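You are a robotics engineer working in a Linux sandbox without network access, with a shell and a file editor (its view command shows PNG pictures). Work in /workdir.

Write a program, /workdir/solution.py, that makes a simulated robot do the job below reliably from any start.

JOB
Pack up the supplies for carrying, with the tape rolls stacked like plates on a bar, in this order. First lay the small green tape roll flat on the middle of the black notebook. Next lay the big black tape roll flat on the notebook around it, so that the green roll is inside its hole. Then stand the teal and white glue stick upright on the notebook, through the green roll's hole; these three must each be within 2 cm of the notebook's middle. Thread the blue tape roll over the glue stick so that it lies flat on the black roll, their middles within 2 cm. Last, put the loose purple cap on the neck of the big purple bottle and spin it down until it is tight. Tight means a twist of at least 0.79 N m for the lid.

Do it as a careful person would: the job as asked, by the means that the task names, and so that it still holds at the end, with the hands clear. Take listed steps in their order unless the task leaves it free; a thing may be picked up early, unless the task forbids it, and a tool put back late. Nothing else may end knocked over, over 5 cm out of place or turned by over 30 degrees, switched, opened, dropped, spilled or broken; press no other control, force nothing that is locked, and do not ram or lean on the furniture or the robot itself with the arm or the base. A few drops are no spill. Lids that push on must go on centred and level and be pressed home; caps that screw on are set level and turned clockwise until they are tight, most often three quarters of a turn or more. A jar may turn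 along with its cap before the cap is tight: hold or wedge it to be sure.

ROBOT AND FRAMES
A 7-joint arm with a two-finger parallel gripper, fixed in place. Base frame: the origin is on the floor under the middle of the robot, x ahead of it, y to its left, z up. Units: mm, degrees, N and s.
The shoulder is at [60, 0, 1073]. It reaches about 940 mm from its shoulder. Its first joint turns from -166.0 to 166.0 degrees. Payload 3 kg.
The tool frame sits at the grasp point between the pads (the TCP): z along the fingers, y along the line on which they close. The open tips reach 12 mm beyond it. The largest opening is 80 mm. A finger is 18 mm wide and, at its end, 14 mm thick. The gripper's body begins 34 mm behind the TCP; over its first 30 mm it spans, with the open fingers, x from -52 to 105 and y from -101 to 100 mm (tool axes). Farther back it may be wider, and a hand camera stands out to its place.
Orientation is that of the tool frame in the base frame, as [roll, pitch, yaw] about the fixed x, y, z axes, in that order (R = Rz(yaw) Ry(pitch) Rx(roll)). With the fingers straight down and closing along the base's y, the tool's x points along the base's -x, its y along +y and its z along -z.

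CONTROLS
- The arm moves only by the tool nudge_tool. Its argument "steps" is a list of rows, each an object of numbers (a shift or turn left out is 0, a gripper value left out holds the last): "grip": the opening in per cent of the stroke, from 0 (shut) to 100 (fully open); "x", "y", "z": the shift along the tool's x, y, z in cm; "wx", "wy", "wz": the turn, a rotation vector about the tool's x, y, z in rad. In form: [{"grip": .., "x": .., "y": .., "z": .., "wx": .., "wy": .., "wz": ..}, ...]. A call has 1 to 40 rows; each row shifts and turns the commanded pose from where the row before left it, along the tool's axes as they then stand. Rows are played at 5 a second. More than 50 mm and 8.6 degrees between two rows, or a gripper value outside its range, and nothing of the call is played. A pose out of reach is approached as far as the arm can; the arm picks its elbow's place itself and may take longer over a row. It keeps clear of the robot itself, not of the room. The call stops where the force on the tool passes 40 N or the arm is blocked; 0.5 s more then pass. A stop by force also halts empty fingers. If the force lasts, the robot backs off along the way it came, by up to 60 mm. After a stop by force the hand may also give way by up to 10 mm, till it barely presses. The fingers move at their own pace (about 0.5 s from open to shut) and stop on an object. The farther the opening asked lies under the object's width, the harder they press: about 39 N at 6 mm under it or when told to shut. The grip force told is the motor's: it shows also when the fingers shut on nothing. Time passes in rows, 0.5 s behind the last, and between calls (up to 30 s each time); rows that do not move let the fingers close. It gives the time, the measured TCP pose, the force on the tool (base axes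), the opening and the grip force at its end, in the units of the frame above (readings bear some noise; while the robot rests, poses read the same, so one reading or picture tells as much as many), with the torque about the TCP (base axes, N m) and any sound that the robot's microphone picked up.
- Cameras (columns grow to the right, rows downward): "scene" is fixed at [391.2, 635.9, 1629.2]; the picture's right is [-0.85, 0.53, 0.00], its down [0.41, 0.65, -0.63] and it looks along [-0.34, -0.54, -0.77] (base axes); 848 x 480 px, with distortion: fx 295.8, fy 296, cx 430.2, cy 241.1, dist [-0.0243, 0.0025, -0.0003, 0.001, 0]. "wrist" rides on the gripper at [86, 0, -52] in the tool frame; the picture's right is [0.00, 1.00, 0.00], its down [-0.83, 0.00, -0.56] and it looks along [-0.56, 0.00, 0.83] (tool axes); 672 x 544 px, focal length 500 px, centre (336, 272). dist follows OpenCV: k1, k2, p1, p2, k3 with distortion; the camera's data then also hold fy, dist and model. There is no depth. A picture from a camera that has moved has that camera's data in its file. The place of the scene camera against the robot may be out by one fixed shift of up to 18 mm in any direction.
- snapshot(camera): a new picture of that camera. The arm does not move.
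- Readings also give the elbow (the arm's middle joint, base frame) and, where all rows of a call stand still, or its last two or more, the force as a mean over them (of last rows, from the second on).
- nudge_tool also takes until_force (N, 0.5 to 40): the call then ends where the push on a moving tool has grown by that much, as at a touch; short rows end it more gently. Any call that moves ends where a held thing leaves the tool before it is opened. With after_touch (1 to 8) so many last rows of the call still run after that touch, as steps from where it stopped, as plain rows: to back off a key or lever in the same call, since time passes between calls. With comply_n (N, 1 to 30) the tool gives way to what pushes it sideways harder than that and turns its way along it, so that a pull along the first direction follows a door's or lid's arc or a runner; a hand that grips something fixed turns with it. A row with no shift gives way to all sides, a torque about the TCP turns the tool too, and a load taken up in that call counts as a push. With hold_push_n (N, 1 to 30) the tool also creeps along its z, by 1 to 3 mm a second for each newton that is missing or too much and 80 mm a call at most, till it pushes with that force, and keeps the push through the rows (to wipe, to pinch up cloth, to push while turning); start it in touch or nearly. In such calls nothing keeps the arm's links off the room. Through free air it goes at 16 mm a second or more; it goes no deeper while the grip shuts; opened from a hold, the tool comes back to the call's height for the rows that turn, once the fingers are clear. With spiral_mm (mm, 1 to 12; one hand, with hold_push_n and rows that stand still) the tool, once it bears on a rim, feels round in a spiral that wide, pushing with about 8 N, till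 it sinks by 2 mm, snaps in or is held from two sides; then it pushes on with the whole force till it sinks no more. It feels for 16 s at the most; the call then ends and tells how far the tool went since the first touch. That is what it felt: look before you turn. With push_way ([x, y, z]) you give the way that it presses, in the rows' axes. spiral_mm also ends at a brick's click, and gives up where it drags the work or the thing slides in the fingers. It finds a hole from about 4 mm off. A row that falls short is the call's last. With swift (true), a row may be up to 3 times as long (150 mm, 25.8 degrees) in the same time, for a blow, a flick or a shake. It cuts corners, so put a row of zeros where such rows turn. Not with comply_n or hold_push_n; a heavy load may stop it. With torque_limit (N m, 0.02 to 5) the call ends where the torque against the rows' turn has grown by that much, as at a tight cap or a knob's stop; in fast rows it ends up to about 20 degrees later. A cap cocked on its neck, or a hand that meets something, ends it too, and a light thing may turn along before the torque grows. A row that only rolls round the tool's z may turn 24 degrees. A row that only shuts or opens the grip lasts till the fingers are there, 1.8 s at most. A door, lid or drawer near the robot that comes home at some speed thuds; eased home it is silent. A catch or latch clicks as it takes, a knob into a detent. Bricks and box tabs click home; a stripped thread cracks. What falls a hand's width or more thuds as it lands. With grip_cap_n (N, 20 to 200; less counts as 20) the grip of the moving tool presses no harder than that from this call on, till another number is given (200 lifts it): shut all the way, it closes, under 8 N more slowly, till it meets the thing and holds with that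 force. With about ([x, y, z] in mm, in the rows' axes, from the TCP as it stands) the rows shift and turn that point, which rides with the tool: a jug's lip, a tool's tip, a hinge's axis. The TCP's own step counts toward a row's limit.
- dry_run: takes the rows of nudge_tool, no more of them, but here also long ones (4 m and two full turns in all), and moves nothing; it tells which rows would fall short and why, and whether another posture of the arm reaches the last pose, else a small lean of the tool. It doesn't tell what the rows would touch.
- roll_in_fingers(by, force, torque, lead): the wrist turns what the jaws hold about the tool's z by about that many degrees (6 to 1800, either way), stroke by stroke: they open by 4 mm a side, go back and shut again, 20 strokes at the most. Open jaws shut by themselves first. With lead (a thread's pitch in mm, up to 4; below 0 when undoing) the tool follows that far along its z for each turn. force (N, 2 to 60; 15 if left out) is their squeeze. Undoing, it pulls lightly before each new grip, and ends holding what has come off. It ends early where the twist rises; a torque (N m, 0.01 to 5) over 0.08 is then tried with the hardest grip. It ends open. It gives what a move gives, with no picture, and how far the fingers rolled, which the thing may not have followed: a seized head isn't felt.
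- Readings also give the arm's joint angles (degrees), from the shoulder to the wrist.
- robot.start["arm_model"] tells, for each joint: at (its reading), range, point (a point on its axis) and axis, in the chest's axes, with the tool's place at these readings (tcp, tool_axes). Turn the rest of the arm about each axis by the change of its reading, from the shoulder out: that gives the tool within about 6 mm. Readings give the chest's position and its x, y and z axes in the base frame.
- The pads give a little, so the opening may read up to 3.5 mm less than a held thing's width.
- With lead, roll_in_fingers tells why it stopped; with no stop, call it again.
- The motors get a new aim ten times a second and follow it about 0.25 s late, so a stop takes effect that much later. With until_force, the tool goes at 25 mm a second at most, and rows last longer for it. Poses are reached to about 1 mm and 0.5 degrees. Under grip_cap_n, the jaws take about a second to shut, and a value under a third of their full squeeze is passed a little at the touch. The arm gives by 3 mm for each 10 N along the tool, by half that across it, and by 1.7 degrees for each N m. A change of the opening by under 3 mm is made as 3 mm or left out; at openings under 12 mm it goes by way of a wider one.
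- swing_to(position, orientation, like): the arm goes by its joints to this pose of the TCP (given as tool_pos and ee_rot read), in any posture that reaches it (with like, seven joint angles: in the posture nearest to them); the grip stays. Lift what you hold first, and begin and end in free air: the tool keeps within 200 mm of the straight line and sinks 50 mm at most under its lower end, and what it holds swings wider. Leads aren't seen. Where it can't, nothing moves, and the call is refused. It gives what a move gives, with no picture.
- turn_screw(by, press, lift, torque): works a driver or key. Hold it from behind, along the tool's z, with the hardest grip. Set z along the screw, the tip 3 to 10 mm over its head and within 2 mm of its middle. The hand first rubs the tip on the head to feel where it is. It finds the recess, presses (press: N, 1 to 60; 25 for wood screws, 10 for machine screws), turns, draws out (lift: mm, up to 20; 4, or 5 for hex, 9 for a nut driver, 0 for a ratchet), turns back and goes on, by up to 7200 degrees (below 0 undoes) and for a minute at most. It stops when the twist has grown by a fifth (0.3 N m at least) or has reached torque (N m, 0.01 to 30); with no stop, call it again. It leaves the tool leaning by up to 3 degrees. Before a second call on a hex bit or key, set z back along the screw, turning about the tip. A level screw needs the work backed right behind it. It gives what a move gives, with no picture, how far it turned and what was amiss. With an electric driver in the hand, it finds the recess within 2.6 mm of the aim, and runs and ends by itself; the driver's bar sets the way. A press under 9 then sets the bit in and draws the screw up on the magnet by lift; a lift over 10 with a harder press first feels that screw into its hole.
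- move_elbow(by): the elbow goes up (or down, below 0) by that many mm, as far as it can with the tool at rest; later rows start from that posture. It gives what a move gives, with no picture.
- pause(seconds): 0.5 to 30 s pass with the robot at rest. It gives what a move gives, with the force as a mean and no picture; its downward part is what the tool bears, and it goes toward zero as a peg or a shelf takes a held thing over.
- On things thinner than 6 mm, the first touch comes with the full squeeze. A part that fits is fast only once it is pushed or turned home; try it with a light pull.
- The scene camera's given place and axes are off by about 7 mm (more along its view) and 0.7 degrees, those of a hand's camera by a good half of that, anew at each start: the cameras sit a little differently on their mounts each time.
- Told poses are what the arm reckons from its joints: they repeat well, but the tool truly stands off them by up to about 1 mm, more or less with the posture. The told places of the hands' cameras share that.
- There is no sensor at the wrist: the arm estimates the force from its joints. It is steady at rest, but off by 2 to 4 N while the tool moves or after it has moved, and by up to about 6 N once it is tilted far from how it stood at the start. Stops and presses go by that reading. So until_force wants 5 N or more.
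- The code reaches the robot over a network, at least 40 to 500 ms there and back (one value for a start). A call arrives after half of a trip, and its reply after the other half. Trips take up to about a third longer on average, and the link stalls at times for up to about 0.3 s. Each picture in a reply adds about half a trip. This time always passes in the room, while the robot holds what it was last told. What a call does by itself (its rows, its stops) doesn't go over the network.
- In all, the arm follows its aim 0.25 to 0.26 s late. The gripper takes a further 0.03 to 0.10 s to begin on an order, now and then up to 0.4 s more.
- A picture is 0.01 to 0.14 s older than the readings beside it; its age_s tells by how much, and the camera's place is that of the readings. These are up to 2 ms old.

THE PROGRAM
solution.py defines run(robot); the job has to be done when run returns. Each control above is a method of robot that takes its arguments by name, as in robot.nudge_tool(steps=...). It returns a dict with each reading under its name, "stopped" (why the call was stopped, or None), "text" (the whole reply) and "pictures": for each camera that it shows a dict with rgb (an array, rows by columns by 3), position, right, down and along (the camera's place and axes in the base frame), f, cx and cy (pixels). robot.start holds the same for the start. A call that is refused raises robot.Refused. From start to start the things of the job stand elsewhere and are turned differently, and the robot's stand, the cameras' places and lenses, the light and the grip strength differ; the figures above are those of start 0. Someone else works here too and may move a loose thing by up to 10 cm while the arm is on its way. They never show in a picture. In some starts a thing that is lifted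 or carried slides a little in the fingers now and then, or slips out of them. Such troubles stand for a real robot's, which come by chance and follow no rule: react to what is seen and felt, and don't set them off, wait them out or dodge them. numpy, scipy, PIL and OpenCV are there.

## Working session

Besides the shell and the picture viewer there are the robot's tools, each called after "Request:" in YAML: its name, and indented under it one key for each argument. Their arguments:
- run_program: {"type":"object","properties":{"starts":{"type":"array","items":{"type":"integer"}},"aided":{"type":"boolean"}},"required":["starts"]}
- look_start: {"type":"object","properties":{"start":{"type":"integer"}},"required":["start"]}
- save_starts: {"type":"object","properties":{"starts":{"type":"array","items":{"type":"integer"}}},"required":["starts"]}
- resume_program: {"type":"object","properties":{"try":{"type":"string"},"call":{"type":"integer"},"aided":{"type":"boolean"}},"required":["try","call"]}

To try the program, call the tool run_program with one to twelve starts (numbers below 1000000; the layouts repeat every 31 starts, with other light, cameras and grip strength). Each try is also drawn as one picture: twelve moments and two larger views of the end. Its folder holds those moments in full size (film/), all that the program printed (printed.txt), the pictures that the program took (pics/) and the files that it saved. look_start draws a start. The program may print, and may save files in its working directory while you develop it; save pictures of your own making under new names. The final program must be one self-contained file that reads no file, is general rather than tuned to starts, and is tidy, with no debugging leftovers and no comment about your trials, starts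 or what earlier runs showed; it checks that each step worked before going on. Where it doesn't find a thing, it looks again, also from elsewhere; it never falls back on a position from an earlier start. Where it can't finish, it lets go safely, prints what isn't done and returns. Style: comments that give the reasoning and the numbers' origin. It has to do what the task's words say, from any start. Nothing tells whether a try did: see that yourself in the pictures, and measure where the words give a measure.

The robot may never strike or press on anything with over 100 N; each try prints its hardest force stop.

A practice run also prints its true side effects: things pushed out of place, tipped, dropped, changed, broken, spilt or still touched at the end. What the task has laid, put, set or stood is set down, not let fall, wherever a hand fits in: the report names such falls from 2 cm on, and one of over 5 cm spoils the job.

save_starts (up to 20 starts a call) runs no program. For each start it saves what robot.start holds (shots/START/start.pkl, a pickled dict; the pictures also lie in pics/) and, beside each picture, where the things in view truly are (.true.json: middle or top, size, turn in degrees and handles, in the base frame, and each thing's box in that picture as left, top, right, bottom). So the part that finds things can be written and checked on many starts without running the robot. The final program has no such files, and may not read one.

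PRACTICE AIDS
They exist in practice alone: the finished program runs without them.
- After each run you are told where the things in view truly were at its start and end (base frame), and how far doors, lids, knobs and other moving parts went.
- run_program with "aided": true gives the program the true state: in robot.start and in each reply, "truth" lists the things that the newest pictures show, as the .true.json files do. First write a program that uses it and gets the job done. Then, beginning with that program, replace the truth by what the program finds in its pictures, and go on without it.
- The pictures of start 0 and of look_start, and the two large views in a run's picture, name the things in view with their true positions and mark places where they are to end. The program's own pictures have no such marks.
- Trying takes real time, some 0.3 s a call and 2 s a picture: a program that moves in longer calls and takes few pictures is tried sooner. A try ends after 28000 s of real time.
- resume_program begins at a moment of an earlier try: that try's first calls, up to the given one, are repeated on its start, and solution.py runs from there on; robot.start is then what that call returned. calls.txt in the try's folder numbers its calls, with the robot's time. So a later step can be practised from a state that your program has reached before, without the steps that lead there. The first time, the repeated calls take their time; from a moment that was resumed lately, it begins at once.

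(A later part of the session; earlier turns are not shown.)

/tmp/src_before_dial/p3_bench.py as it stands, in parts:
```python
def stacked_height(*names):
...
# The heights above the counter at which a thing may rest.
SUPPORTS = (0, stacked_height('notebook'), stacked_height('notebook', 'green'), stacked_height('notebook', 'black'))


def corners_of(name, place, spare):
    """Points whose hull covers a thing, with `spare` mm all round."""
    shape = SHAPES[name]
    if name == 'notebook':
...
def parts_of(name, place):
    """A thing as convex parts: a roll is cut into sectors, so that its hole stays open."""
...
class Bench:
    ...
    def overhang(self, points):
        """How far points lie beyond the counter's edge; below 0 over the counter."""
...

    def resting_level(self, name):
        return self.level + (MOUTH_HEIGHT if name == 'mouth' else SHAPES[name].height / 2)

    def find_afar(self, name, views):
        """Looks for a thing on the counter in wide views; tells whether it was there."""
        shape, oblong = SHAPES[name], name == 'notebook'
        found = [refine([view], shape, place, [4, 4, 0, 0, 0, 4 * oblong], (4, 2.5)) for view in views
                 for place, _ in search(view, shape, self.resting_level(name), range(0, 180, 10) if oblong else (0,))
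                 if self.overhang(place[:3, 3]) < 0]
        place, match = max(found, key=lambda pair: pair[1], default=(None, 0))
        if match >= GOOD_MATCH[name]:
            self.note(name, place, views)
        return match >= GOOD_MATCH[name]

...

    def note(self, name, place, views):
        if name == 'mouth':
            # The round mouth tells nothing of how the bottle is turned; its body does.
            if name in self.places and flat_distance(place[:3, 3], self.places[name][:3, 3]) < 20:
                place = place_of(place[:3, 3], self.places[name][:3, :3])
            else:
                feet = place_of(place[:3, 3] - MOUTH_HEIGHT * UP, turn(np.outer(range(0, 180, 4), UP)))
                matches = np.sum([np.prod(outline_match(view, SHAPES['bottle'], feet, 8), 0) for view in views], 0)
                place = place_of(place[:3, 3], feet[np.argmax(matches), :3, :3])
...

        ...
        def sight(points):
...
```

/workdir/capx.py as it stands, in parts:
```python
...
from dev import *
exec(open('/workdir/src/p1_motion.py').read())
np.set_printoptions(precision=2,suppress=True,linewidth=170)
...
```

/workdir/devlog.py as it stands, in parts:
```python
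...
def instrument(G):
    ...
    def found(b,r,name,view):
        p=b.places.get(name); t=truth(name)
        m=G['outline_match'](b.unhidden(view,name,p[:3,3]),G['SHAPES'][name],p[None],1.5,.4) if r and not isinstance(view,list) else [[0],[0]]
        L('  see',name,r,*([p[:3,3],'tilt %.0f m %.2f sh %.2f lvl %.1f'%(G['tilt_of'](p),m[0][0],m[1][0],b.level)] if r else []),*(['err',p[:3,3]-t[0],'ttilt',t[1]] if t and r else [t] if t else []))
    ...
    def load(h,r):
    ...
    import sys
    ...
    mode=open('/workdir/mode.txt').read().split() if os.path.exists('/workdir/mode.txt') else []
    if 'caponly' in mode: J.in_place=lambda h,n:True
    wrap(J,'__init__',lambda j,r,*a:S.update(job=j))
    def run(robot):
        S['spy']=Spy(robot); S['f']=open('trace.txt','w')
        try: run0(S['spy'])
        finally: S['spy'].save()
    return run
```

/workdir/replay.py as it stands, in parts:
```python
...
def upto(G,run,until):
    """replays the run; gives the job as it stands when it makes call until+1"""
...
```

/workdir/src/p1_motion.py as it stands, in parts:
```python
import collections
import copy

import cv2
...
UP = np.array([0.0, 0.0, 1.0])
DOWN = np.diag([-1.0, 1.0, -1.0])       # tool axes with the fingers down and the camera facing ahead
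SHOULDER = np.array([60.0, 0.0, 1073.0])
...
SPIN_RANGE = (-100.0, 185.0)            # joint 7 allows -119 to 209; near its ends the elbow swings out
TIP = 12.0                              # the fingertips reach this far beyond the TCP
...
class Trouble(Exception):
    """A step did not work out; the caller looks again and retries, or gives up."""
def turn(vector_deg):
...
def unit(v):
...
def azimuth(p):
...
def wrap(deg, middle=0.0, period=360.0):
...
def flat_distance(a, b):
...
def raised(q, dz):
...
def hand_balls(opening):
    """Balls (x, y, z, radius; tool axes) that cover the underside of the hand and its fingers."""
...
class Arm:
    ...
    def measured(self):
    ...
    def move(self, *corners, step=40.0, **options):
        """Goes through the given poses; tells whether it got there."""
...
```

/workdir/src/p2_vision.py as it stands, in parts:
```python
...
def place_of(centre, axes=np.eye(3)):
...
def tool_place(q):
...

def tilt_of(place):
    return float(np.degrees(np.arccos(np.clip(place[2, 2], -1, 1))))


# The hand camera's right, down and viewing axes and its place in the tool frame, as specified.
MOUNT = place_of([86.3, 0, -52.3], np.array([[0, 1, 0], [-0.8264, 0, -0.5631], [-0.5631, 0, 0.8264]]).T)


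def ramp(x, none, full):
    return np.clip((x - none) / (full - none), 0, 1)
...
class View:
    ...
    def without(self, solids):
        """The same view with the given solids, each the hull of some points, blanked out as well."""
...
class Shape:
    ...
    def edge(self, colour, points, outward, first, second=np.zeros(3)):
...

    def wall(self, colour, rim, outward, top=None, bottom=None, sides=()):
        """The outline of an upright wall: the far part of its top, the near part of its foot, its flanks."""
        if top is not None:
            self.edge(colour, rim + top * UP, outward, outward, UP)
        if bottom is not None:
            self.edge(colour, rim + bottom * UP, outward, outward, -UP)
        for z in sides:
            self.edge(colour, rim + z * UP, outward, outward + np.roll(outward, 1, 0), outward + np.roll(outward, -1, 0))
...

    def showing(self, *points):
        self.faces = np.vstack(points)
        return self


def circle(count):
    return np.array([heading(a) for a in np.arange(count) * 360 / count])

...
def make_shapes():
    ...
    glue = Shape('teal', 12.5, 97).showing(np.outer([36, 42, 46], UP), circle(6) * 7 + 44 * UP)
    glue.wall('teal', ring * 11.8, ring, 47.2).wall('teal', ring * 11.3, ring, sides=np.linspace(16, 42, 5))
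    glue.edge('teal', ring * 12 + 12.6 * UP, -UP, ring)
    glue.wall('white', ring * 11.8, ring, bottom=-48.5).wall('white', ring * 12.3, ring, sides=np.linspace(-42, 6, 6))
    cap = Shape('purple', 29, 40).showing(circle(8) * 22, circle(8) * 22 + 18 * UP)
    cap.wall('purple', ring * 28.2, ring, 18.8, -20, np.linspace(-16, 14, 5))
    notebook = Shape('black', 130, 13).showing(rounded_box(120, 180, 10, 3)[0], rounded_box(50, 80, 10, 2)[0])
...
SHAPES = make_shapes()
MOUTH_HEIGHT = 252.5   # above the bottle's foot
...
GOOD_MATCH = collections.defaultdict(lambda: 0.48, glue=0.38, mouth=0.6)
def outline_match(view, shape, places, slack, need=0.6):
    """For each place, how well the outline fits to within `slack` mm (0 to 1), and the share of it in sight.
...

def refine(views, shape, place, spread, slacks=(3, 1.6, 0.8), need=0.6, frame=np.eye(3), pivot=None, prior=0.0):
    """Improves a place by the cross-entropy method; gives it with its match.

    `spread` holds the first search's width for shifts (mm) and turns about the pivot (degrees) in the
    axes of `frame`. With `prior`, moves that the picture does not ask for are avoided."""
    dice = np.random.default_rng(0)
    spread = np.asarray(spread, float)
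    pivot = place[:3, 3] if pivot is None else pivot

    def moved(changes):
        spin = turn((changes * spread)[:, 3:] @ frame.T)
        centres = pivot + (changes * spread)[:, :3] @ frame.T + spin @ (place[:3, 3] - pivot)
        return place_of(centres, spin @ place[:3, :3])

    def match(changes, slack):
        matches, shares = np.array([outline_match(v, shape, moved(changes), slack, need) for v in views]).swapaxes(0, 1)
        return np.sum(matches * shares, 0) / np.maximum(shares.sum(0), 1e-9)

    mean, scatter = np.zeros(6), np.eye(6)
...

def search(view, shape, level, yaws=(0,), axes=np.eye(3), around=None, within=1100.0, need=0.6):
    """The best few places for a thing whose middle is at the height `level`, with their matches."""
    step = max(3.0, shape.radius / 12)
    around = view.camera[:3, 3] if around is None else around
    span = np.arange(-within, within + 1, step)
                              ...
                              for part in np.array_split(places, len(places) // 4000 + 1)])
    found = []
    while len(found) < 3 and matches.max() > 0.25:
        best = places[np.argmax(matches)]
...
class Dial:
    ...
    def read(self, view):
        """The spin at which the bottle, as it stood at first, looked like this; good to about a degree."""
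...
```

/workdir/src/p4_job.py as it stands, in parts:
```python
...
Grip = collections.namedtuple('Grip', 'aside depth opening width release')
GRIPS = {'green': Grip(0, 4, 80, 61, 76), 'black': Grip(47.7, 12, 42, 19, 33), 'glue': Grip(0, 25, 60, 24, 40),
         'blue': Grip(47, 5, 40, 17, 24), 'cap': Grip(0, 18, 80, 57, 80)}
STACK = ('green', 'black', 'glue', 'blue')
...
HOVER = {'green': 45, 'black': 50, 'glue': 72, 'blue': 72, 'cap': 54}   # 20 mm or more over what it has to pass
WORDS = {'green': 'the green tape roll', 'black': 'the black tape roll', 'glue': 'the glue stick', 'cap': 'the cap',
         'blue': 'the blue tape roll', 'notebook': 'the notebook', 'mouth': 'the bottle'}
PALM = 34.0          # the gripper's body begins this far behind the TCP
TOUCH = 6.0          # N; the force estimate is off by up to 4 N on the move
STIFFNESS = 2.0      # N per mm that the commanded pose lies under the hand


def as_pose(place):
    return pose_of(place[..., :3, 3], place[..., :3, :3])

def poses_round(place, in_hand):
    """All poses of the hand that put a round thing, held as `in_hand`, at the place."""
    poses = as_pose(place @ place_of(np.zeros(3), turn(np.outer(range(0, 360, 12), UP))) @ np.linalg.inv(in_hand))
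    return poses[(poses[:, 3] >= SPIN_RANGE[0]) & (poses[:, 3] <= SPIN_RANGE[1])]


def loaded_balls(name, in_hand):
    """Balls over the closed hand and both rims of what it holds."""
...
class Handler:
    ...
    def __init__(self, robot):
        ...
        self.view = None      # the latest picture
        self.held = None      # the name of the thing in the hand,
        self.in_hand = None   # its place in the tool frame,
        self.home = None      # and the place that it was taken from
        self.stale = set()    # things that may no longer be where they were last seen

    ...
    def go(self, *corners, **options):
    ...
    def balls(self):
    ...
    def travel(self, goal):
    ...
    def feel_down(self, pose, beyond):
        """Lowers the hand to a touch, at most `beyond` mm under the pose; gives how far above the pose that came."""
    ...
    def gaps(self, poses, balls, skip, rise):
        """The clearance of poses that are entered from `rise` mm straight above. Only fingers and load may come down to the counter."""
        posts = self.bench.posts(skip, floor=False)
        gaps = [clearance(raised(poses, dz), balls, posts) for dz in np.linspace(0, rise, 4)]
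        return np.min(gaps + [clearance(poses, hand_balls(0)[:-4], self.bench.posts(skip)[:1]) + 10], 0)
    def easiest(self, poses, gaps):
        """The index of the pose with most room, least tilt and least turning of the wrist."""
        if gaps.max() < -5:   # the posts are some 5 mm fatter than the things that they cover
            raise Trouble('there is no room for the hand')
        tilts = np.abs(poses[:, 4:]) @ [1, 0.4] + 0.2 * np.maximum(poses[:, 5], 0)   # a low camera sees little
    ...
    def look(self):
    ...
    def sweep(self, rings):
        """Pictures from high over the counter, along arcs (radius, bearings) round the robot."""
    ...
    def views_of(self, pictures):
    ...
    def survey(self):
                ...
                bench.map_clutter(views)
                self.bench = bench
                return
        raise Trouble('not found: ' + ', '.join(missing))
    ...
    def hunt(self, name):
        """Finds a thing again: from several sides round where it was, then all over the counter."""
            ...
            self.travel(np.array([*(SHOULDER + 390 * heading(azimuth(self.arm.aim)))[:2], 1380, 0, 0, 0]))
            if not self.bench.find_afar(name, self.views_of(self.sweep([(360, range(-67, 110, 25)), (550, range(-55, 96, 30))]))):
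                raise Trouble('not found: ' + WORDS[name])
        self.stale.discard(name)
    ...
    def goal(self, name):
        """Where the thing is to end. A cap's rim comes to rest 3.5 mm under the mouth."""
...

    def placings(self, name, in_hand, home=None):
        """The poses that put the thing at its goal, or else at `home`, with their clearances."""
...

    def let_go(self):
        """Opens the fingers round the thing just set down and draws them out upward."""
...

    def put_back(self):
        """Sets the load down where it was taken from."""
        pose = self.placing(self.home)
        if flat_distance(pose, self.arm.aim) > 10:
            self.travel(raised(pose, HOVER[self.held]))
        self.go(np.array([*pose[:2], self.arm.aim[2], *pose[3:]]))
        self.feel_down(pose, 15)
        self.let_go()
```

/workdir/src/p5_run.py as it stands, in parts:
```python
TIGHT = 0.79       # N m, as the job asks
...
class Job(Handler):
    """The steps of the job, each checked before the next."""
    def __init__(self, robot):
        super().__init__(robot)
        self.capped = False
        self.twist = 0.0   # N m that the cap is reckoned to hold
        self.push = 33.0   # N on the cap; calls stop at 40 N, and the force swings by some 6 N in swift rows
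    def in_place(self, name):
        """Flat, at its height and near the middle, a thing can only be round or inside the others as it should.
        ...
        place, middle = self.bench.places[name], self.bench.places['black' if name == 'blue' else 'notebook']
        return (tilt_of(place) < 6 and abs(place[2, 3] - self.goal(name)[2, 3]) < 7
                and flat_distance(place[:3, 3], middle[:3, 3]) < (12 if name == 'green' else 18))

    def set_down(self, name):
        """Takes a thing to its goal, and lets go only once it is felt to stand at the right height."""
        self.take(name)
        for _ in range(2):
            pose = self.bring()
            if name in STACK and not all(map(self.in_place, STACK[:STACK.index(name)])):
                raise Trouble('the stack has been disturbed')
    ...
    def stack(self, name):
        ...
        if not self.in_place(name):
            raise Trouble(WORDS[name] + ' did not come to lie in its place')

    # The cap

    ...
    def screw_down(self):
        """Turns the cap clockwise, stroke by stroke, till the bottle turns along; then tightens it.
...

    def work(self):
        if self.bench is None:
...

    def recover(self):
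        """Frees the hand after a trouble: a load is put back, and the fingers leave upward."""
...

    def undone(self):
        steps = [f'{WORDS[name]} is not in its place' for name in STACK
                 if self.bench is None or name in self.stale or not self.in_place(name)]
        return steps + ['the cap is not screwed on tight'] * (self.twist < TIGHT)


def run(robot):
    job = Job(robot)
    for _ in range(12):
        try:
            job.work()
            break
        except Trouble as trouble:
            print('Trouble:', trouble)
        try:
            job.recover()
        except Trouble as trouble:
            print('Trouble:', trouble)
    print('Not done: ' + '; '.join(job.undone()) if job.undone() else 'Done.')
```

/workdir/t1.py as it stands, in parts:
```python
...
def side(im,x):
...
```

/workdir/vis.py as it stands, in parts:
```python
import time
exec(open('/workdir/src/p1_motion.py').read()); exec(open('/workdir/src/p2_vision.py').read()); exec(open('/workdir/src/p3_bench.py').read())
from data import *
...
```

```bash
cd /workdir && cp -r src src_v1 && python3 - <<'E'
import re
def sub(path, old, new, count=1):
    s=open(path).read(); assert old in s, (path, old); open(path,'w').write(s.replace(old,new,count))
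p2='src/p2_vision.py'; p3='src/p3_bench.py'; p4='src/p4_job.py'; p5='src/p5_run.py'
sub(p2,'''def tilt_of(place):
    return float(np.degrees(np.arccos(np.clip(place[2, 2], -1, 1))))
''','''def tilt_of(place):
    return float(np.degrees(np.arccos(np.clip(place[2, 2], -1, 1))))


def squared(place, across):
    """The same place of a round thing, turned about the thing's own axis till its y points the way `across`."""
    x = unit(np.cross(across, place[:3, 2]))
    return place_of(place[:3, 3], np.column_stack([x, np.cross(place[:3, 2], x), place[:3, 2]]))
''')
sub(p2,'''    def wall(self, colour, rim, outward, top=None, bottom=None, sides=()):
        """The outline of an upright wall: the far part of its top, the near part of its foot, its flanks."""
        if top is not None:
            self.edge(colour, rim + top * UP, outward, outward, UP)
        if bottom is not None:
            self.edge(colour, rim + bottom * UP, outward, outward, -UP)
''','''    def wall(self, colour, rim, outward, top=None, bottom=None, sides=(), slant=0):
        """The outline of an upright wall: the far part of its top, the near part of its foot, its flanks.

        With `slant`, the ends are probed aslant, so that they also tell when the thing lies on its side."""
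        for z, end in ((top, UP), (bottom, -UP)):
            if z is not None:
                self.edge(colour, rim + z * UP, unit(outward + slant * end), outward, end)
''')
sub(p2,"glue.wall('teal', ring * 11.8, ring, 47.2)","glue.wall('teal', ring * 11.8, ring, 47.2, slant=0.8)")
sub(p2,"ring, bottom=-48.5)","ring, bottom=-48.5, slant=0.8)")
sub(p2,"18.8, -20, np.linspace(-16, 14, 5))","18.8, -20, np.linspace(-16, 14, 5), 0.8)")
sub(p2,'''need=0.6, frame=np.eye(3), pivot=None, prior=0.0):
    """Improves a place by the cross-entropy method; gives it with its match.

    `spread` holds the first search's width for shifts (mm) and turns about the pivot (degrees) in the
    axes of `frame`. With `prior`, moves that the picture does not ask for are avoided."""
    dice = np.random.default_rng(0)
    spread = np.asarray(spread, float)
    pivot = place[:3, 3] if pivot is None else pivot

    def moved(changes):
        spin = turn((changes * spread)[:, 3:] @ frame.T)
        centres = pivot + (changes * spread)[:, :3] @ frame.T + spin @ (place[:3, 3] - pivot)
        return place_of(centres, spin @ place[:3, :3])

    def match(changes, slack):
        matches, shares = np.array([outline_match(v, shape, moved(changes), slack, need) for v in views]).swapaxes(0, 1)
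        return np.sum(matches * shares, 0) / np.maximum(shares.sum(0), 1e-9)
''','''need=0.6, frame=np.eye(3), prior=0.0):
    """Improves a place by the cross-entropy method; gives it with its match.

    `spread` holds the first search's width for shifts (mm) and turns (degrees) in the axes of `frame`.
    With `prior`, moves that the picture does not ask for are avoided."""
    dice = np.random.default_rng(0)
    spread = np.asarray(spread, float)

    def moved(changes):
        shifts, turns = np.hsplit(changes * spread, 2)
        return place_of(place[:3, 3] + shifts @ frame.T, turn(turns @ frame.T) @ place[:3, :3])

    def match(changes, slack):
        return outline_match(view, shape, moved(changes), slack, need)[0]
''')
sub(p2,'def refine(views, shape','def refine(view, shape')
for p in (p2,p3,p4):
    s=open(p).read(); s=re.sub(r'refine\(\[(self\.unhidden\(view, name, place\[:3, 3\]\)|[a-z.]+)\],',r'refine(\1,',s); open(p,'w').write(s)
E
grep -n "refine(" src/*.py; ls shots | head -40; ls *.py
```

```text
src/p2_vision.py:217:def refine(view, shape, place, spread, slacks=(3, 1.6, 0.8), need=0.6, frame=np.eye(3), prior=0.0):
src/p2_vision.py:278:    place, match = refine(view, pads, view.tool, [4, 4, 4, 0, 0, 0], (5, 2.5, 1, 0.4), 0.9, view.tool[:3, :3])
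src/p3_bench.py:69:                place, match = refine(view, SHAPES[name], self.places[name], [6, 6, 8, 0, 0, 0], (5, 3, 1.6, 1), 0.9)
src/p3_bench.py:83:        found = [refine(view, shape, place, [4, 4, 0, 0, 0, 4 * oblong], (4, 2.5)) for view in views
src/p3_bench.py:110:            best = refine(clear, shape, level, [4, 4, 2.5 * (not oblong), 0, 0, 2 * oblong], slacks, need)
src/p3_bench.py:114:            leaning = refine(clear, shape, place, [5, 5, 6, 7, 7, 0], (7, 5) + slacks, need)
src/p3_bench.py:134:            place = refine(self.unhidden(view, name, place[:3, 3]), shape, place, [2, 2, 0, 0, 0, 0], slacks[1:], need)[0]
src/p4_job.py:105:        slid, match = refine(self.view, shape, place, [0, 0, 9, 0, 0, 0], (7, 4, 2.5), 0.25, prior=0.01)
0
1
10
11
12
13
14
15
16
17
18
19
2
20
21
22
23
24
25
26
27
28
29
3
30
4
5
6
7
8
9
capx.py
data.py
dev.py
devlog.py
dial2.py
dial3.py
dial4.py
dialx.py
lib.py
mont.py
replay.py
score.py
showlog.py
solution.py
stub_stack.py
summ.py
t1.py
t10.py
t11.py
t12.py
t2.py
t3.py
t4.py
t5.py
t6.py
t7.py
t8.py
t9.py
vis.py
```

```bash
cd /workdir && python3 - <<'E'
import re
def sub(path, old, new, count=1):
    s=open(path).read(); assert old in s, (path, old); open(path,'w').write(s.replace(old,new,count))
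p2='src/p2_vision.py'; p3='src/p3_bench.py'; p4='src/p4_job.py'; p5='src/p5_run.py'
sub(p2,'''    def showing(self, *points):
        self.faces = np.vstack(points)
        return self
''','''    def showing(self, *points):
        self.faces = np.vstack(points)
        return self

    def half_height(self, tilt):
        return self.height / 2 * abs(np.cos(np.radians(tilt))) + self.radius * np.sin(np.radians(tilt))
''')
s=open(p3).read()
a=s.index('    def find_afar'); b=s.index('    def note(')
s=s[:a]+'''    def on_counter(self, name):
        return tilt_of(self.places[name]) < 6 and self.places[name][2, 3] < self.resting_level(name) + 7

    def candidates(self, name, view, tilts, supports, **where):
        """Rough places of a thing that rests at one of the tilts on one of the supports, the best first."""
        shape, found = SHAPES[name], []
        for tilt in tilts:
            yaws = range(0, 360, 12 if tilt > 45 else 30) if tilt else range(0, 180, 10 if name == 'notebook' else 180)
            level = self.resting_level(name) - shape.height / 2 + shape.half_height(tilt)
            found += [pair for support in supports for pair in search(view, shape, level + support, yaws, tilt, **where)]
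        return [place for place, _ in sorted(found, key=lambda pair: -pair[1]) if self.overhang(place[:3, 3]) < 0]

    def find_afar(self, name, views, tilts=(0,)):
        """Looks for a thing on the counter in wide views; tells whether it was there."""
        found = [refine(view, SHAPES[name], place, [4, 4, 0, 0, 0, 4 * (name == 'notebook' or tilt_of(place) > 0)], (4, 2.5))
                 for view in views for place in self.candidates(name, view, tilts, (0,))[:3]]
        place, match = max(found, key=lambda pair: pair[1], default=(None, 0))
        if match >= GOOD_MATCH[name]:
            self.note(name, place, views)
        return match >= GOOD_MATCH[name]

    def unhidden(self, view, name, place):
        """The view without whatever stands before the named thing, if that is at the place."""
        eye, foot = view.camera[:3, 3], place[2, 3] - SHAPES[name].half_height(tilt_of(place))
        solids = [part for other in self.places if other != name for part in parts_of(other, self.places[other])]
        return view.without([part for part in solids if part[:, 2].max() > foot + 25
                             and flat_distance(part.mean(0), eye) < flat_distance(place[:3, 3], eye) + 10])

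    def share_in_sight(self, name, view):
        return outline_match(self.unhidden(view, name, self.places[name]), SHAPES[name], self.places[name][None], 2)[1][0]

    def find_near(self, name, view):
        """Looks for a thing in a close view, where it should be and else round about; tells whether it was there."""
        shape, believed, oblong = SHAPES[name], self.places[name], name == 'notebook'
        # The notebook has a ragged spiral on one side, and is too large to be all in sight.
        slacks, need = ((6, 4, 3), 0.3) if oblong else ((4, 2, 1), 0.45)

        def fit(place):
            level = place_of(place[:3, 3], turn(azimuth(place[:3, 0] + SHOULDER) * UP))
            clear = self.unhidden(view, name, place)
            best = refine(clear, shape, level, [4, 4, 2.5 * (not oblong), 0, 0, 2 * oblong], slacks, need)
            if name in UNMOVED or best[1] > 0.85:
                return best
            # Only a clearly better fit shows that the thing leans or lies.
            tilted, match = refine(clear, shape, place, [5, 5, 6, 7, 7, 0], (7, 5) + slacks, need, place[:3, :3])
            return (tilted, match - 0.12) if match - 0.12 > best[1] and tilt_of(tilted) > 4 else best

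        place, match = fit(believed)
        if match < GOOD_MATCH[name] + 0.15:
            others = self.candidates(name, view, TILTS[name], (0,) if name in UNMOVED else SUPPORTS,
                                     around=believed[:3, 3], within=300, need=need)
            place, match = max([(place, match)] + [fit(other) for other in others[:4]], key=lambda pair: pair[1])
        if match < GOOD_MATCH[name]:
            return False
        rise = place[2, 3] - self.resting_level(name)
        support = min(SUPPORTS, key=lambda height: abs(height - rise))
        if tilt_of(place) < 1 and abs(rise - support) < 7:
            # Against the wood a roll's outline is sharp enough to improve the counter's height. Everywhere
            # else the height of what a thing rests on is better known than its distance from the camera.
            self.level += rise / 2 * (support == 0 and shape.hole > 0)
            place = place_of([*place[:2, 3], self.resting_level(name) + support], place[:3, :3])
            place = refine(self.unhidden(view, name, place), shape, place, [2, 2, 0, 0, 0, 0], slacks[1:], need)[0]
        self.note(name, place, [view])
        return True

'''+s[b:]
s=s.replace('''stacked_height('notebook', 'black'))
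''','''stacked_height('notebook', 'black'))
UNMOVED = ('notebook', 'mouth')   # these are never carried, so they stay flat on the counter
# The tilts at which a thing is sought: one that has fallen may lean on another, or lie on its side.
TILTS = {'green': (0, 25), 'black': (0, 25), 'blue': (0, 25), 'glue': (0, 30, 60, 90), 'cap': (0, 25, 90),
         'notebook': (0,), 'mouth': (0,)}
''',1)
open(p3,'w').write(s)
sub(p2,'def search(view, shape, level, yaws=(0,), axes=np.eye(3), around=None, within=1100.0, need=0.6):','def search(view, shape, level, yaws, tilt, around=None, within=1100.0, need=0.6):')
sub(p2,'''    step = max(3.0, shape.radius / 12)
''','''    step, axes = max(3.0, shape.radius / 12), turn([0, tilt, 0])
''')
E
sed -i 's/b.unhidden(view,name,p\[:3,3\])/b.unhidden(view,name,p)/' devlog.py
cat > tg.py <<'E'
from replay import *
import time
G=load(); G0=load('runs/045_start12')
job,r=upto(G0,'runs/045_start12',83)
L=r.L
b=G['Bench'].__new__(G['Bench']); b.__dict__.update(job.bench.__dict__)
start=b.places['glue'].copy(); print(start[:3,3])
for i in (84,88,93,96,100,103,110,116,119,123,154,156):
    R=L[i][2]; v=G['View'](R['pictures']['wrist'],job.mount_error,G['finger_corners'](R['width']))
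    b.places['glue']=start.copy(); t=time.time()
    ok=b.find_near('glue',v); p=b.places['glue']
    m=G['outline_match'](b.unhidden(v,'glue',p),G['SHAPES']['glue'],p[None],1,.45)
    print(i,ok,p[:3,3],'tilt %.0f yaw %.0f m %.2f sh %.2f'%(G['tilt_of'](p),np.degrees(np.arctan2(p[1,2],p[0,2])),m[0][0],m[1][0]),'%.1fs'%(time.time()-t))
E
python3 tg.py
```

```text
Trouble: stopped in row 11: the held thing left the tool; the commanded pose is now the measured one
stopped 83 
[576.5 423.8 957.9]Traceback (most recent call last):
  File "/workdir/tg.py", line 9, in <module>
    R=L[i][2]; v=G['View'](R['pictures']['wrist'],job.mount_error,G['finger_corners'](R['width']))
                                                                                      ~^^^^^^^^^
KeyError: 'width'
```

```bash
cd /workdir && sed -i "s/G\['finger_corners'\](R\['width'\])/G['finger_corners'](L[i-1][2]['width'])/" tg.py && python3 tg.py
```

```text
Trouble: stopped in row 11: the held thing left the tool; the commanded pose is now the measured one
stopped 83 
[576.5 423.8 957.9]
84 True [606.  467.6 929.9] tilt 89 yaw 69 m 0.90 sh 0.79 1.3s
88 True [602.1 463.3 937.6] tilt 85 yaw 71 m 0.76 sh 0.77 1.3s
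93 True [600.  463.1 941.1] tilt 90 yaw 68 m 0.78 sh 0.74 1.2s
96 True [605.  466.7 930.4] tilt 90 yaw 69 m 0.90 sh 0.79 1.2s
100 True [602.7 462.9 936.1] tilt 86 yaw 71 m 0.80 sh 0.75 1.2s
103 True [605.9 466.8 929.8] tilt 88 yaw 69 m 0.90 sh 0.81 1.3s
110 True [604.7 465.7 930.8] tilt 89 yaw 69 m 0.91 sh 0.77 1.2s
116 True [603.6 463.5 932.4] tilt 86 yaw 68 m 0.76 sh 0.68 1.2s
119 True [605.6 466.2 929.5] tilt 88 yaw 69 m 0.91 sh 0.77 1.2s
123 True [605.2 462.8 933. ] tilt 87 yaw 70 m 0.84 sh 0.73 1.2s
154 True [605.4 465.9 930.3] tilt 89 yaw 69 m 0.91 sh 0.77 1.2s
156 True [601.  461.8 933.1] tilt 89 yaw 67 m 0.86 sh 0.89 1.3s
```

```bash
cd /workdir && python3 - <<'E'
import re
def sub(path, old, new, count=1):
    s=open(path).read(); assert old in s, (path, old); open(path,'w').write(s.replace(old,new,count))
p2='src/p2_vision.py'; p3='src/p3_bench.py'; p4='src/p4_job.py'; p5='src/p5_run.py'
s=open(p3).read()
a=s.index("        rise = place[2, 3] - self.resting_level(name)\n"); b=s.index("        self.note(name, place, [view])")
s=s[:a]+'''        tilt = 90 * round(tilt_of(place) / 90)
        rise = place[2, 3] - self.resting_level(name, tilt)
        support = min(SUPPORTS, key=lambda height: abs(height - rise))
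        if abs(tilt_of(place) - tilt) < 4 and abs(rise - support) < 7:
            # Against the wood a roll's outline is sharp enough to improve the counter's height. Everywhere
            # else the height of what a thing rests on is better known than its distance from the camera.
            self.level += rise / 2 * (support == 0 and shape.hole > 0)
            ray = place[:3, 3] - view.camera[:3, 3]
            centre = place[:3, 3] + ray * (self.resting_level(name, tilt) + support - place[2, 3]) / ray[2]
            place = place_of(centre, place[:3, :3])
            place = refine(self.unhidden(view, name, place), shape, place, [2, 2, 0, 0, 0, 0], slacks[1:], need)[0]
'''+s[b:]
open(p3,'w').write(s)
sub(p3,'''    def resting_level(self, name):
        return self.level + (MOUTH_HEIGHT if name == 'mouth' else SHAPES[name].height / 2)''','''    def resting_level(self, name, tilt=0):
        return self.level + (MOUTH_HEIGHT if name == 'mouth' else SHAPES[name].half_height(tilt))''')
sub(p3,'''            level = self.resting_level(name) - shape.height / 2 + shape.half_height(tilt)
            found += [pair for support in supports for pair in search(view, shape, level + support, yaws, tilt, **where)]
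''','''            for support in supports:
                found += search(view, SHAPES[name], self.resting_level(name, tilt) + support, yaws, tilt, **where)
''')
sub(p3,"        shape, found = SHAPES[name], []\n","        found = []\n")
sub(p3,'''    def on_counter(self, name):
        return tilt_of(self.places[name]) < 6 and self.places[name][2, 3] < self.resting_level(name) + 7
''','''    def toppled(self, name):
        return tilt_of(self.places[name]) > 35

    def on_counter(self, name):
        return tilt_of(self.places[name]) < 6 and self.places[name][2, 3] < self.resting_level(name) + 7
''')

# Handler
sub(p4,"'blue': Grip(47, 5, 40, 17, 24)","'blue': Grip(47, 5, 34, 17, 24)")
sub(p4,"'glue': Grip(0, 25, 60, 24, 40)","'glue': Grip(0, 25, 40, 24, 40)")
sub(p4,'''def poses_round(place, in_hand):
    """All poses of the hand that put a round thing, held as `in_hand`, at the place."""
    poses = as_pose(place @ place_of(np.zeros(3), turn(np.outer(range(0, 360, 12), UP))) @ np.linalg.inv(in_hand))
    return poses[(poses[:, 3] >= SPIN_RANGE[0]) & (poses[:, 3] <= SPIN_RANGE[1])]
''','''def poses_for(places, in_hand):
    """The poses of the hand that put a thing, held as `in_hand`, at these places, as far as the wrist turns."""
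    poses = as_pose(places @ np.linalg.inv(in_hand))
    return poses[(poses[:, 3] >= SPIN_RANGE[0]) & (poses[:, 3] <= SPIN_RANGE[1]) & (np.hypot(*poses[:, 4:].T) < 80)]


def holds(name, toppled):
    """The ways to hold a thing, each as its place in the tool frame."""
    grip, top = GRIPS[name], SHAPES[name].height / 2
    if not toppled:
        return [np.linalg.inv(place_of([0, aside, top - grip.depth], turn([0, pitch, 0]) @ DOWN))
                for pitch in range(-28, 29, 4) for aside in {grip.aside, -grip.aside}]
    # It is taken anywhere along its length and from any side, 5 mm short of its axis to spare the fingertips.
    # Being off centre leaves one finger more room.
    ways = [np.linalg.inv(place_of([0, 0, z], turn([0, pitch, 0]) @ DOWN) @ place_of([0, aside, -5]))
            for pitch in range(-180, 180, 6) for z in np.linspace(10 - top, top - 10, 5) for aside in (-4, 0, 4)]
    return [way for way in ways if corners_of(name, way, 0)[:, 2].min() > 2 - PALM]
''')
sub(p4,'''STIFFNESS = 2.0      # N per mm that the commanded pose lies under the hand
''','''STIFFNESS = 2.0      # N per mm that the commanded pose lies under the hand
TIGHTEST = -5.0      # mm of clearance that will do: the posts are that much fatter than the things that they cover
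SPINS = place_of(np.zeros(3), turn(np.outer(range(0, 360, 12), UP)))   # to a round thing, all these turns are alike
''')
sub(p4,'''        if gaps.max() < -5:   # the posts are some 5 mm fatter than the things that they cover
''','''        if not np.any(gaps >= TIGHTEST):
''')
sub(p4,'''        self.held = None      # the name of the thing in the hand,
        self.in_hand = None   # its place in the tool frame,
        self.home = None      # and the place that it was taken from
''','''        self.held = None      # the name of the thing in the hand,
        self.in_hand = None   # and its place in the tool frame
        self.homes = {}       # where each thing stood on the counter: a spot known to be free and level
''')
sub(p4,'''        posts = self.bench.posts(skip, floor=False)
        gaps =''','''        if not len(poses):
            return np.zeros(0)
        posts = self.bench.posts(skip, floor=False)
        gaps =''')
sub(p4,'''                self.bench = bench
''','''                self.bench, self.homes = bench, {name: place[:2, 3] for name, place in bench.places.items()}
''')
sub(p4,'''            if not self.bench.find_afar(name, self.views_of(self.sweep([(360, range(-67, 110, 25)), (550, range(-55, 96, 30))]))):
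''','''            views = self.views_of(self.sweep([(360, range(-67, 110, 25)), (550, range(-55, 96, 30))]))
            if not self.bench.find_afar(name, views, TILTS[name]):
''')
s=open(p4).read()
a=s.index("    def placings("); b=s.index("    def let_go(")
s=s[:a]+'''    def placings(self, name, in_hand, home_tilt=None):
        """The poses that put the thing at its goal, or else at its home with the given tilt, and their clearances."""
        if home_tilt is None:
            # The blue roll goes down 9 mm off centre, which leaves the finger in its hole room beside the glue stick.
            places = self.goal(name) @ SPINS @ place_of([0, 9 * np.sign(np.linalg.inv(in_hand)[1, 3]) * (name == 'blue'), 0])
            skip = (name, 'mouth') if name == 'cap' else STACK[:STACK.index(name) + 1]
        else:
            home = place_of([*self.homes[name], self.bench.resting_level(name, home_tilt)]) @ SPINS
            places = np.vstack([home @ place_of(np.zeros(3), turn([0, tilt, 0])) for tilt in {home_tilt, -home_tilt}])
            skip = (name,)
        poses = poses_for(places, in_hand)
        return poses, self.gaps(poses, loaded_balls(name, in_hand), skip, HOVER[name])

    def placing(self, home_tilt=None):
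        poses, gaps = self.placings(self.held, self.in_hand, home_tilt)
        return poses[self.easiest(poses, gaps)]

    def choose_grasp(self, name, rise):
        """The pose from which to take a thing. The hold must suit the place that it goes to as well.

        A toppled thing is to be stood on its home; where no hold allows that, it is first laid there on its side."""
        place, toppled = self.bench.places[name], self.bench.toppled(name)
        places = squared(place, np.cross(UP, place[:3, 2]))[None] @ SPINS[::15] if toppled else place @ SPINS
        options = []
        for in_hand in holds(name, toppled):
            poses = poses_for(places, in_hand)
            gaps = self.gaps(poses, hand_balls(GRIPS[name].opening), (name,), rise)
            options += [(in_hand, poses, gaps)] * bool(np.any(gaps >= TIGHTEST))
        for home_tilt in (0, 90) if toppled else (None, 0):
            gaps = [np.minimum(gaps, self.placings(name, in_hand, home_tilt)[1].max(initial=-np.inf))
                    for in_hand, _, gaps in options]
            if any(some.max() >= TIGHTEST for some in gaps):
                poses = np.vstack([poses for _, poses, _ in options])
                return poses[self.easiest(poses, np.concatenate(gaps))]
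        raise Trouble('there is no room to take ' + WORDS[name])

    def approach(self, name):
        """Brings the open fingers just over a thing; gives the grasp, or None if the thing is not where it was."""
        grip, place = GRIPS[name], self.bench.places[name]
        low = grip.depth + TIP + 15
        # The way there ends with the tips above the small things, wherever those may stand by now.
        high = max(low + 30, self.bench.level + 125 - (place[2, 3] + SHAPES[name].half_height(tilt_of(place)) - grip.depth))
        grasp = self.choose_grasp(name, high)
        relative = np.linalg.inv(place) @ tool_place(grasp)
        self.arm.grip(grip.opening)
        self.travel(raised(grasp, high))
        for height in (high, low):
            self.go(raised(grasp, height), step=25)
            seen = self.bench.find_near(name, self.look())
            now = squared(self.bench.places[name], place[:3, 1])
            if not seen or np.linalg.norm(now[:3, 3] - place[:3, 3]) > 20 or now[:3, 2] @ place[:3, 2] < np.cos(np.radians(10)):
                self.go(raised(grasp, high))
                if not seen:
                    self.hunt(name)
                return None
            grasp = as_pose(now @ relative)
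        self.go(raised(grasp, low))
        return grasp

    def take(self, name):
        """Grips a thing and lifts it clear of where it stood."""
        for _ in range(4):
            grasp = self.approach(name)
            if grasp is not None:
                break
        else:
            raise Trouble(WORDS[name] + ' is never where it was just seen')
        self.stale.add(name)
        if not self.arm.move(grasp, step=5, until_force=8) and self.arm.aim[2] > grasp[2] + 4:
            raise Trouble('the fingers met something on the way to ' + WORDS[name])
        self.arm.grip(0)
        if abs(self.arm.width - GRIPS[name].width) > 5:
            raise Trouble('the fingers missed ' + WORDS[name])
        place = self.bench.places[name]
        if self.bench.on_counter(name):
            self.homes[name] = place[:2, 3]
        gripped = squared(np.linalg.inv(tool_place(self.arm.measured())) @ place, [0, 1, 0])
        if not GRIPS[name].aside:   # the closing fingers have centred it
            gripped[1, 3] = 0
        self.held, self.in_hand = name, gripped
        self.go(raised(grasp, 30), step=10)
        self.look()
        if np.linalg.norm((self.in_hand - gripped)[:3, 3]) > 0.4 * (GRIPS[name].depth + TIP):
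            raise Trouble(WORDS[name] + ' slid in the fingers')
        if not self.bench.on_counter(name):   # it must first clear whatever it lay in
            self.go(raised(grasp, HOVER[name]), step=10)

'''+s[b:]
a=s.index("    def put_back(")
s=s[:a]+'''    def put_back(self):
        """Sets the load down on its home: upright if the hold allows, else on its side."""
        pose = self.placing(0 if np.any(self.placings(self.held, self.in_hand, 0)[1] >= TIGHTEST) else 90)
        if np.abs(pose - self.arm.aim)[[0, 1, 4, 5]].max() > 10:
            self.travel(raised(pose, HOVER[self.held]))
        self.go(np.array([*pose[:2], self.arm.aim[2], *pose[3:]]))
        self.feel_down(pose, 15)
        self.let_go()
'''
open(p4,'w').write(s)
E
python3 tg.py
```

```text
Trouble: stopped in row 11: the held thing left the tool; the commanded pose is now the measured one
stopped 83 
[576.5 423.8 957.9]
84 True [603.2 465.1 934.9] tilt 89 yaw 69 m 0.78 sh 0.79 1.4s
88 True [602.1 463.3 937.6] tilt 85 yaw 71 m 0.76 sh 0.77 1.4s
93 True [604.3 462.3 934.9] tilt 90 yaw 68 m 0.62 sh 0.72 1.4s
96 True [602.4 464.7 934.9] tilt 90 yaw 69 m 0.79 sh 0.79 1.5s
100 True [602.7 462.9 936.1] tilt 86 yaw 71 m 0.80 sh 0.75 1.5s
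103 True [603.1 464.6 934.9] tilt 88 yaw 69 m 0.71 sh 0.81 1.5s
110 True [602.5 464.2 934.9] tilt 89 yaw 69 m 0.79 sh 0.77 1.4s
116 True [603.6 463.5 932.4] tilt 86 yaw 68 m 0.76 sh 0.68 1.3s
119 True [602.6 464.  934.9] tilt 88 yaw 69 m 0.73 sh 0.79 1.3s
123 True [603.4 462.6 934.9] tilt 87 yaw 70 m 0.84 sh 0.73 1.4s
154 True [602.7 464.1 934.9] tilt 89 yaw 69 m 0.79 sh 0.79 1.4s
156 True [601.7 461.  934.9] tilt 89 yaw 67 m 0.83 sh 0.88 1.5s
```

```bash
cd /workdir && python3 - <<'E'
def sub(path, old, new, count=1):
    s=open(path).read(); assert old in s, (path, old); open(path,'w').write(s.replace(old,new,count))
p5='src/p5_run.py'
sub(p5,'''        self.capped = False
        self.twist''','''        self.placed = []   # the things that the hand has set down in the stack
        self.capped = self.reviewed = False
        self.twist''')
sub(p5,'''        return (tilt_of(place) < 6 and abs(place[2, 3] - self.goal(name)[2, 3]) < 7
                and flat_distance(place[:3, 3], middle[:3, 3]) < (12 if name == 'green' else 18))
''','''        return (tilt_of(place) < 6 and abs(place[2, 3] - self.goal(name)[2, 3]) < 7
                and flat_distance(place[:3, 3], middle[:3, 3]) < (18 if 'black' in self.placed + [name] else 12))

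    def astray(self, name):
        """Tells whether a thing has toppled, or lies on the notebook or the stack without having been set down there."""
        near = flat_distance(self.bench.places[name][:3, 3], self.bench.places['notebook'][:3, 3]) < 150
        return (name not in self.placed + ['cap'] * self.capped
                and (self.bench.toppled(name) or (near and not self.bench.on_counter(name))))
''')
sub(p5,"not all(map(self.in_place, STACK[:STACK.index(name)])):","not all(map(self.in_place, self.placed)):")
sub(p5,'''            raise Trouble(WORDS[name] + ' did not come to lie in its place')
''','''            raise Trouble(WORDS[name] + ' did not come to lie in its place')
        self.placed.append(name)
''')
s=open(p5).read()
a=s.index("    def work(self):"); b=s.index("    def recover(")
s=s[:a]+'''    def step(self):
        """Does what is due next; tells whether anything was."""
        if self.bench is None:
            self.survey()
        for name in sorted(self.stale):
            self.hunt(name)
        while not all(map(self.in_place, self.placed)):
            self.placed.pop()
        astray = [name for name in (*STACK, 'cap') if self.astray(name)]
        if astray:
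            self.take(astray[-1])
            self.put_back()
            self.stale |= {'black'} & set(self.placed)   # the rest of the stack is measured anew as it is built on
        elif len(self.placed) < len(STACK):
            self.stack(STACK[len(self.placed)])
        elif not self.capped:
            self.set_down('cap')
            self.stale.discard('cap')
            self.capped = True
        elif self.twist < TIGHT:
            self.screw_down()
        elif not self.reviewed:   # a last look at what shows of the stack, which also takes the hand clear of everything
            self.stale |= {'glue', 'blue'}
            self.reviewed = True
        else:
            return False
        return True

'''+s[b:]
a=s.index("    def undone(self):")
s=s[:a]+'''    def undone(self):
        steps = [f'{WORDS[name]} is not in its place' for name in STACK if name in self.stale or name not in self.placed]
        return steps + ['the cap is not screwed on tight'] * (self.twist < TIGHT)


def run(robot):
    job, troubles = Job(robot), collections.Counter()
    for _ in range(40):   # the job has eight steps; the rest is for setting things right
        try:
            if not job.step():
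                break
        except (Trouble, robot.Refused) as trouble:
            print('Trouble:', trouble)
            troubles[str(trouble)] += 1
            with contextlib.suppress(Trouble, robot.Refused):
                job.recover()
            if troubles[str(trouble)] == 5:
                break
    print('Not done: ' + '; '.join(job.undone()) if job.undone() else 'Done.')
'''
open(p5,'w').write(s)
sub('src/p1_motion.py','import collections\nimport copy','import collections\nimport contextlib\nimport copy')
sub('devlog.py','''    if 'caponly' in mode: J.in_place=lambda h,n:True
    wrap(J,'__init__',lambda j,r,*a:S.update(job=j))
''','''    if 'caponly' in mode: J.in_place=lambda h,n:True
    def init(j,r,*a):
        S.update(job=j)
        if 'caponly' in mode: j.placed=list(G['STACK']); j.reviewed=True
        if 'state' in mode:
            st=pickle.load(open('/workdir/state.pkl','rb'))
            j.bench=B.__new__(B); j.bench.__dict__.update(st.pop('bench')); S['spy'].T.update(st.pop('T',{})); j.__dict__.update(st)
    wrap(J,'__init__',init)
    if 'nocap' in mode:
        step=J.step; J.step=lambda j: (len(j.placed)<4 or bool(j.stale)) and step(j)
''')
E
cat > mkstate.py <<'E'
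"""mkstate.py run call : state of the job when it makes call+1"""
from replay import *
run,call=sys.argv[1],int(sys.argv[2])
G0=load(run); homes={}
s0=G0['Handler'].survey
def sv(h): s0(h); homes.update({n:p[:2,3].copy() for n,p in h.bench.places.items()})
G0['Handler'].survey=sv
job,r=upto(G0,run,call)
st=dict(bench=job.bench.__dict__,mount_error=job.mount_error,held=job.held,in_hand=job.in_hand,stale=job.stale,homes=getattr(job,'homes',homes),capped=job.capped,
        placed=getattr(job,'placed',[n for n in G0['STACK'] if job.in_place(n) and n not in job.stale]),T=r.L[call][2].get('T',{}),twist=job.twist,push=job.push)
pickle.dump(st,open('state.pkl','wb')); print({k:v for k,v in st.items() if k not in('bench','T')})
E
python3 mkstate.py runs/045_start12 82; echo "state nocap" > mode.txt; ./build.sh dev
cat > tg2.py <<'E'
from replay import *
import time
G=load(); L=pickle.load(open('runs/045_start12/log.pkl','rb'))
class R: start=L[83][2]
j=G['Job'](R); st=pickle.load(open('state.pkl','rb')); j.bench=G['Bench'].__new__(G['Bench']); j.bench.__dict__.update(st.pop('bench')); j.__dict__.update(st)
v=G['View'](L[84][2]['pictures']['wrist'],j.mount_error,G['finger_corners'](0)); j.bench.find_near('glue',v)
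t=time.time(); g=j.choose_grasp('glue',110); print(g,time.time()-t)
ih=G['squared'](np.linalg.inv(G['tool_place'](g))@j.bench.places['glue'],[0,1,0]); print(ih)
p,gp=j.placings('glue',ih,0); print(np.column_stack([p,gp]))
j.held,j.in_hand='glue',ih; j.arm.aim=G['raised'](g,72); pose=j.placing(0); print(pose)
t=time.time(); print(G['plan'](j.arm.aim,G['raised'](pose,72),j.balls(),j.bench.posts(['glue']),lambda p:np.ones(len(p))),time.time()-t)
E
python3 tg2.py
```

```text
Trouble: stopped in row 11: the held thing left the tool; the commanded pose is now the measured one
stopped 82 
{'mount_error': array([ 3.4,  1.9, -3.6]), 'held': None, 'in_hand': array([[-0.8, -0.6,  0. ,  2.1],
       [-0.6,  0.8,  0. , -0.9],
       [-0. ,  0. , -1. , 24.2],
       [ 0. ,  0. ,  0. ,  1. ]]), 'stale': {'glue'}, 'homes': {'black': array([789.8, 299.6]), 'blue': array([851.1,  87.2]), 'green': array([365. , 373.1]), 'glue': array([754.6, 181.1]), 'cap': array([208.6, 613.7]), 'notebook': array([526.4, 453.3]), 'mouth': array([337. , 557.2])}, 'capped': False, 'placed': ['green', 'black'], 'twist': 0.0, 'push': 33.0}
1294 solution.py
[620.8 500.  940.3  27.4   0.    5.4] 0.8380913734436035
[[-0.1 -0.  -1.  38.3]
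 [ 0.   1.  -0.   4. ]
 [ 1.  -0.  -0.1  9. ]
 [ 0.   0.   0.   1. ]]
[]Traceback (most recent call last):
  File "/workdir/tg2.py", line 10, in <module>
    j.held,j.in_hand='glue',ih; j.arm.aim=G['raised'](g,72); pose=j.placing(0); print(pose)
                                                                  ~~~~~~~~~^^^
  File "<string>", line 950, in placing
  File "<string>", line 839, in easiest
Trouble: there is no room for the hand
```

```bash
cd /workdir && cat > tg3.py <<'E'
exec(open('tg2.py').read().split('t=time.time()')[0])
globals().update(G)
name='glue'; place=j.bench.places[name]; print(place)
places=squared(place,np.cross(UP,place[:3,2]))[None]@SPINS[::15]
for ih in holds(name,True):
    poses=poses_for(places,ih); gaps=j.gaps(poses,hand_balls(40),(name,),110)
    h=np.linalg.inv(ih)
    if len(poses) and h[2,3]>30 and gaps.max()>-12:
        p,g=j.placings(name,ih,0)
        print(h[:3,3],poses[np.argmax(gaps)],'%.1f'%gaps.max(),'|',*( [p[np.argmax(g)],'%.1f'%g.max()] if len(p) else []))
E
python3 tg3.py
```

```text
[[  0.   -0.9   0.4 603.2]
 [  0.    0.4   0.9 465.1]
 [ -1.    0.    0.  934.9]
 [  0.    0.    0.    1. ]]
[-4.9 -4.  37.5] [620.2 498.6 940.2  27.4  -0.  -12.6] -8.7 |
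[-5. -4. 38.] [620.4 499.1 940.2  27.4  -0.   -6.6] -3.7 |
[-5.  0. 38.] [616.7 500.5 940.2  27.1  -0.   -6.6] -6.2 |
[-5.  4. 38.] [613.  501.9 940.2  26.9  -0.   -6.6] -7.1 |
[-5.  -4.  38.5] [620.6 499.5 940.3  27.4  -0.   -0.6] 3.8 |
[-5.   0.  38.5] [616.9 501.  940.3  27.1  -0.   -0.6] 3.1 |
[-5.   4.  38.5] [613.1 502.4 940.3  26.8  -0.   -0.6] 2.9 |
[-5. -4. 39.] [620.8 500.  940.3  27.4   0.    5.4] 6.8 |
[-5.  0. 39.] [617.1 501.5 940.3  27.1   0.    5.4] 6.7 |
[-5.  4. 39.] [613.3 502.9 940.3  26.8   0.    5.4] 6.7 |
```

Request:
resume_program:
  try: "045_start12"
  call: 82
  aided: true

```text
start 12: the program ran to its end; ended at 259 s after 82 calls; force stops 0; side effects: none; picture: runs/046_start12/film.png
truly, at the start (base frame, mm): insulating tape middle [368.0, 370.0, 919.0], turned 35.0 degrees; notebook middle [529.0, 451.0, 916.0], turned -136.0 degrees; duct tape middle [795.0, 295.0, 934.0], turned -35.0 degrees; glue stick middle [753.0, 176.0, 958.0], turned -144.0 degrees; masking tape middle [852.0, 83.0, 922.0], turned 86.0 degrees; laundry detergent middle [339.0, 555.0, 1051.0], turned 35.0 degrees
truly, at the end (base frame, mm): insulating tape middle [522.0, 453.0, 932.0], turned 24.0 degrees; notebook middle [529.0, 451.0, 916.0], turned -136.0 degrees; duct tape middle [524.0, 452.0, 947.0], turned 37.0 degrees; glue stick middle [523.0, 456.0, 971.0], turned -120.0 degrees; masking tape middle [512.0, 457.0, 983.0], turned 152.0 degrees; laundry detergent middle [339.0, 555.0, 1051.0], turned 35.0 degrees; tape measure middle [517.0, 643.0, 943.0], turned 115.0 degrees; pencil middle [658.0, 488.0, 914.0], turned 127.0 degrees; marker pen middle [700.0, 544.0, 919.0], turned 142.0 degrees; door key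 middle [404.0, 732.0, 911.0], turned 75.0 degrees; lid middle [212.0, 608.0, 930.0], turned 45.0 degrees; ruler middle [813.0, 601.0, 911.0], turned 133.0 degrees
truly, parts that move: kettle lid turns from 0 (shut) to 82 (open) degrees: -0 at the start, -0 to -0 on the way, -0 at the end; kettle switch turns from 0 (shut) to 14 (open) degrees: 0 at the start, 0 to 0 on the way, 0 at the end
Trouble: stopped in row 9: the held thing left the tool; the commanded pose is now the measured one
Not done: the cap is not screwed on tight
```

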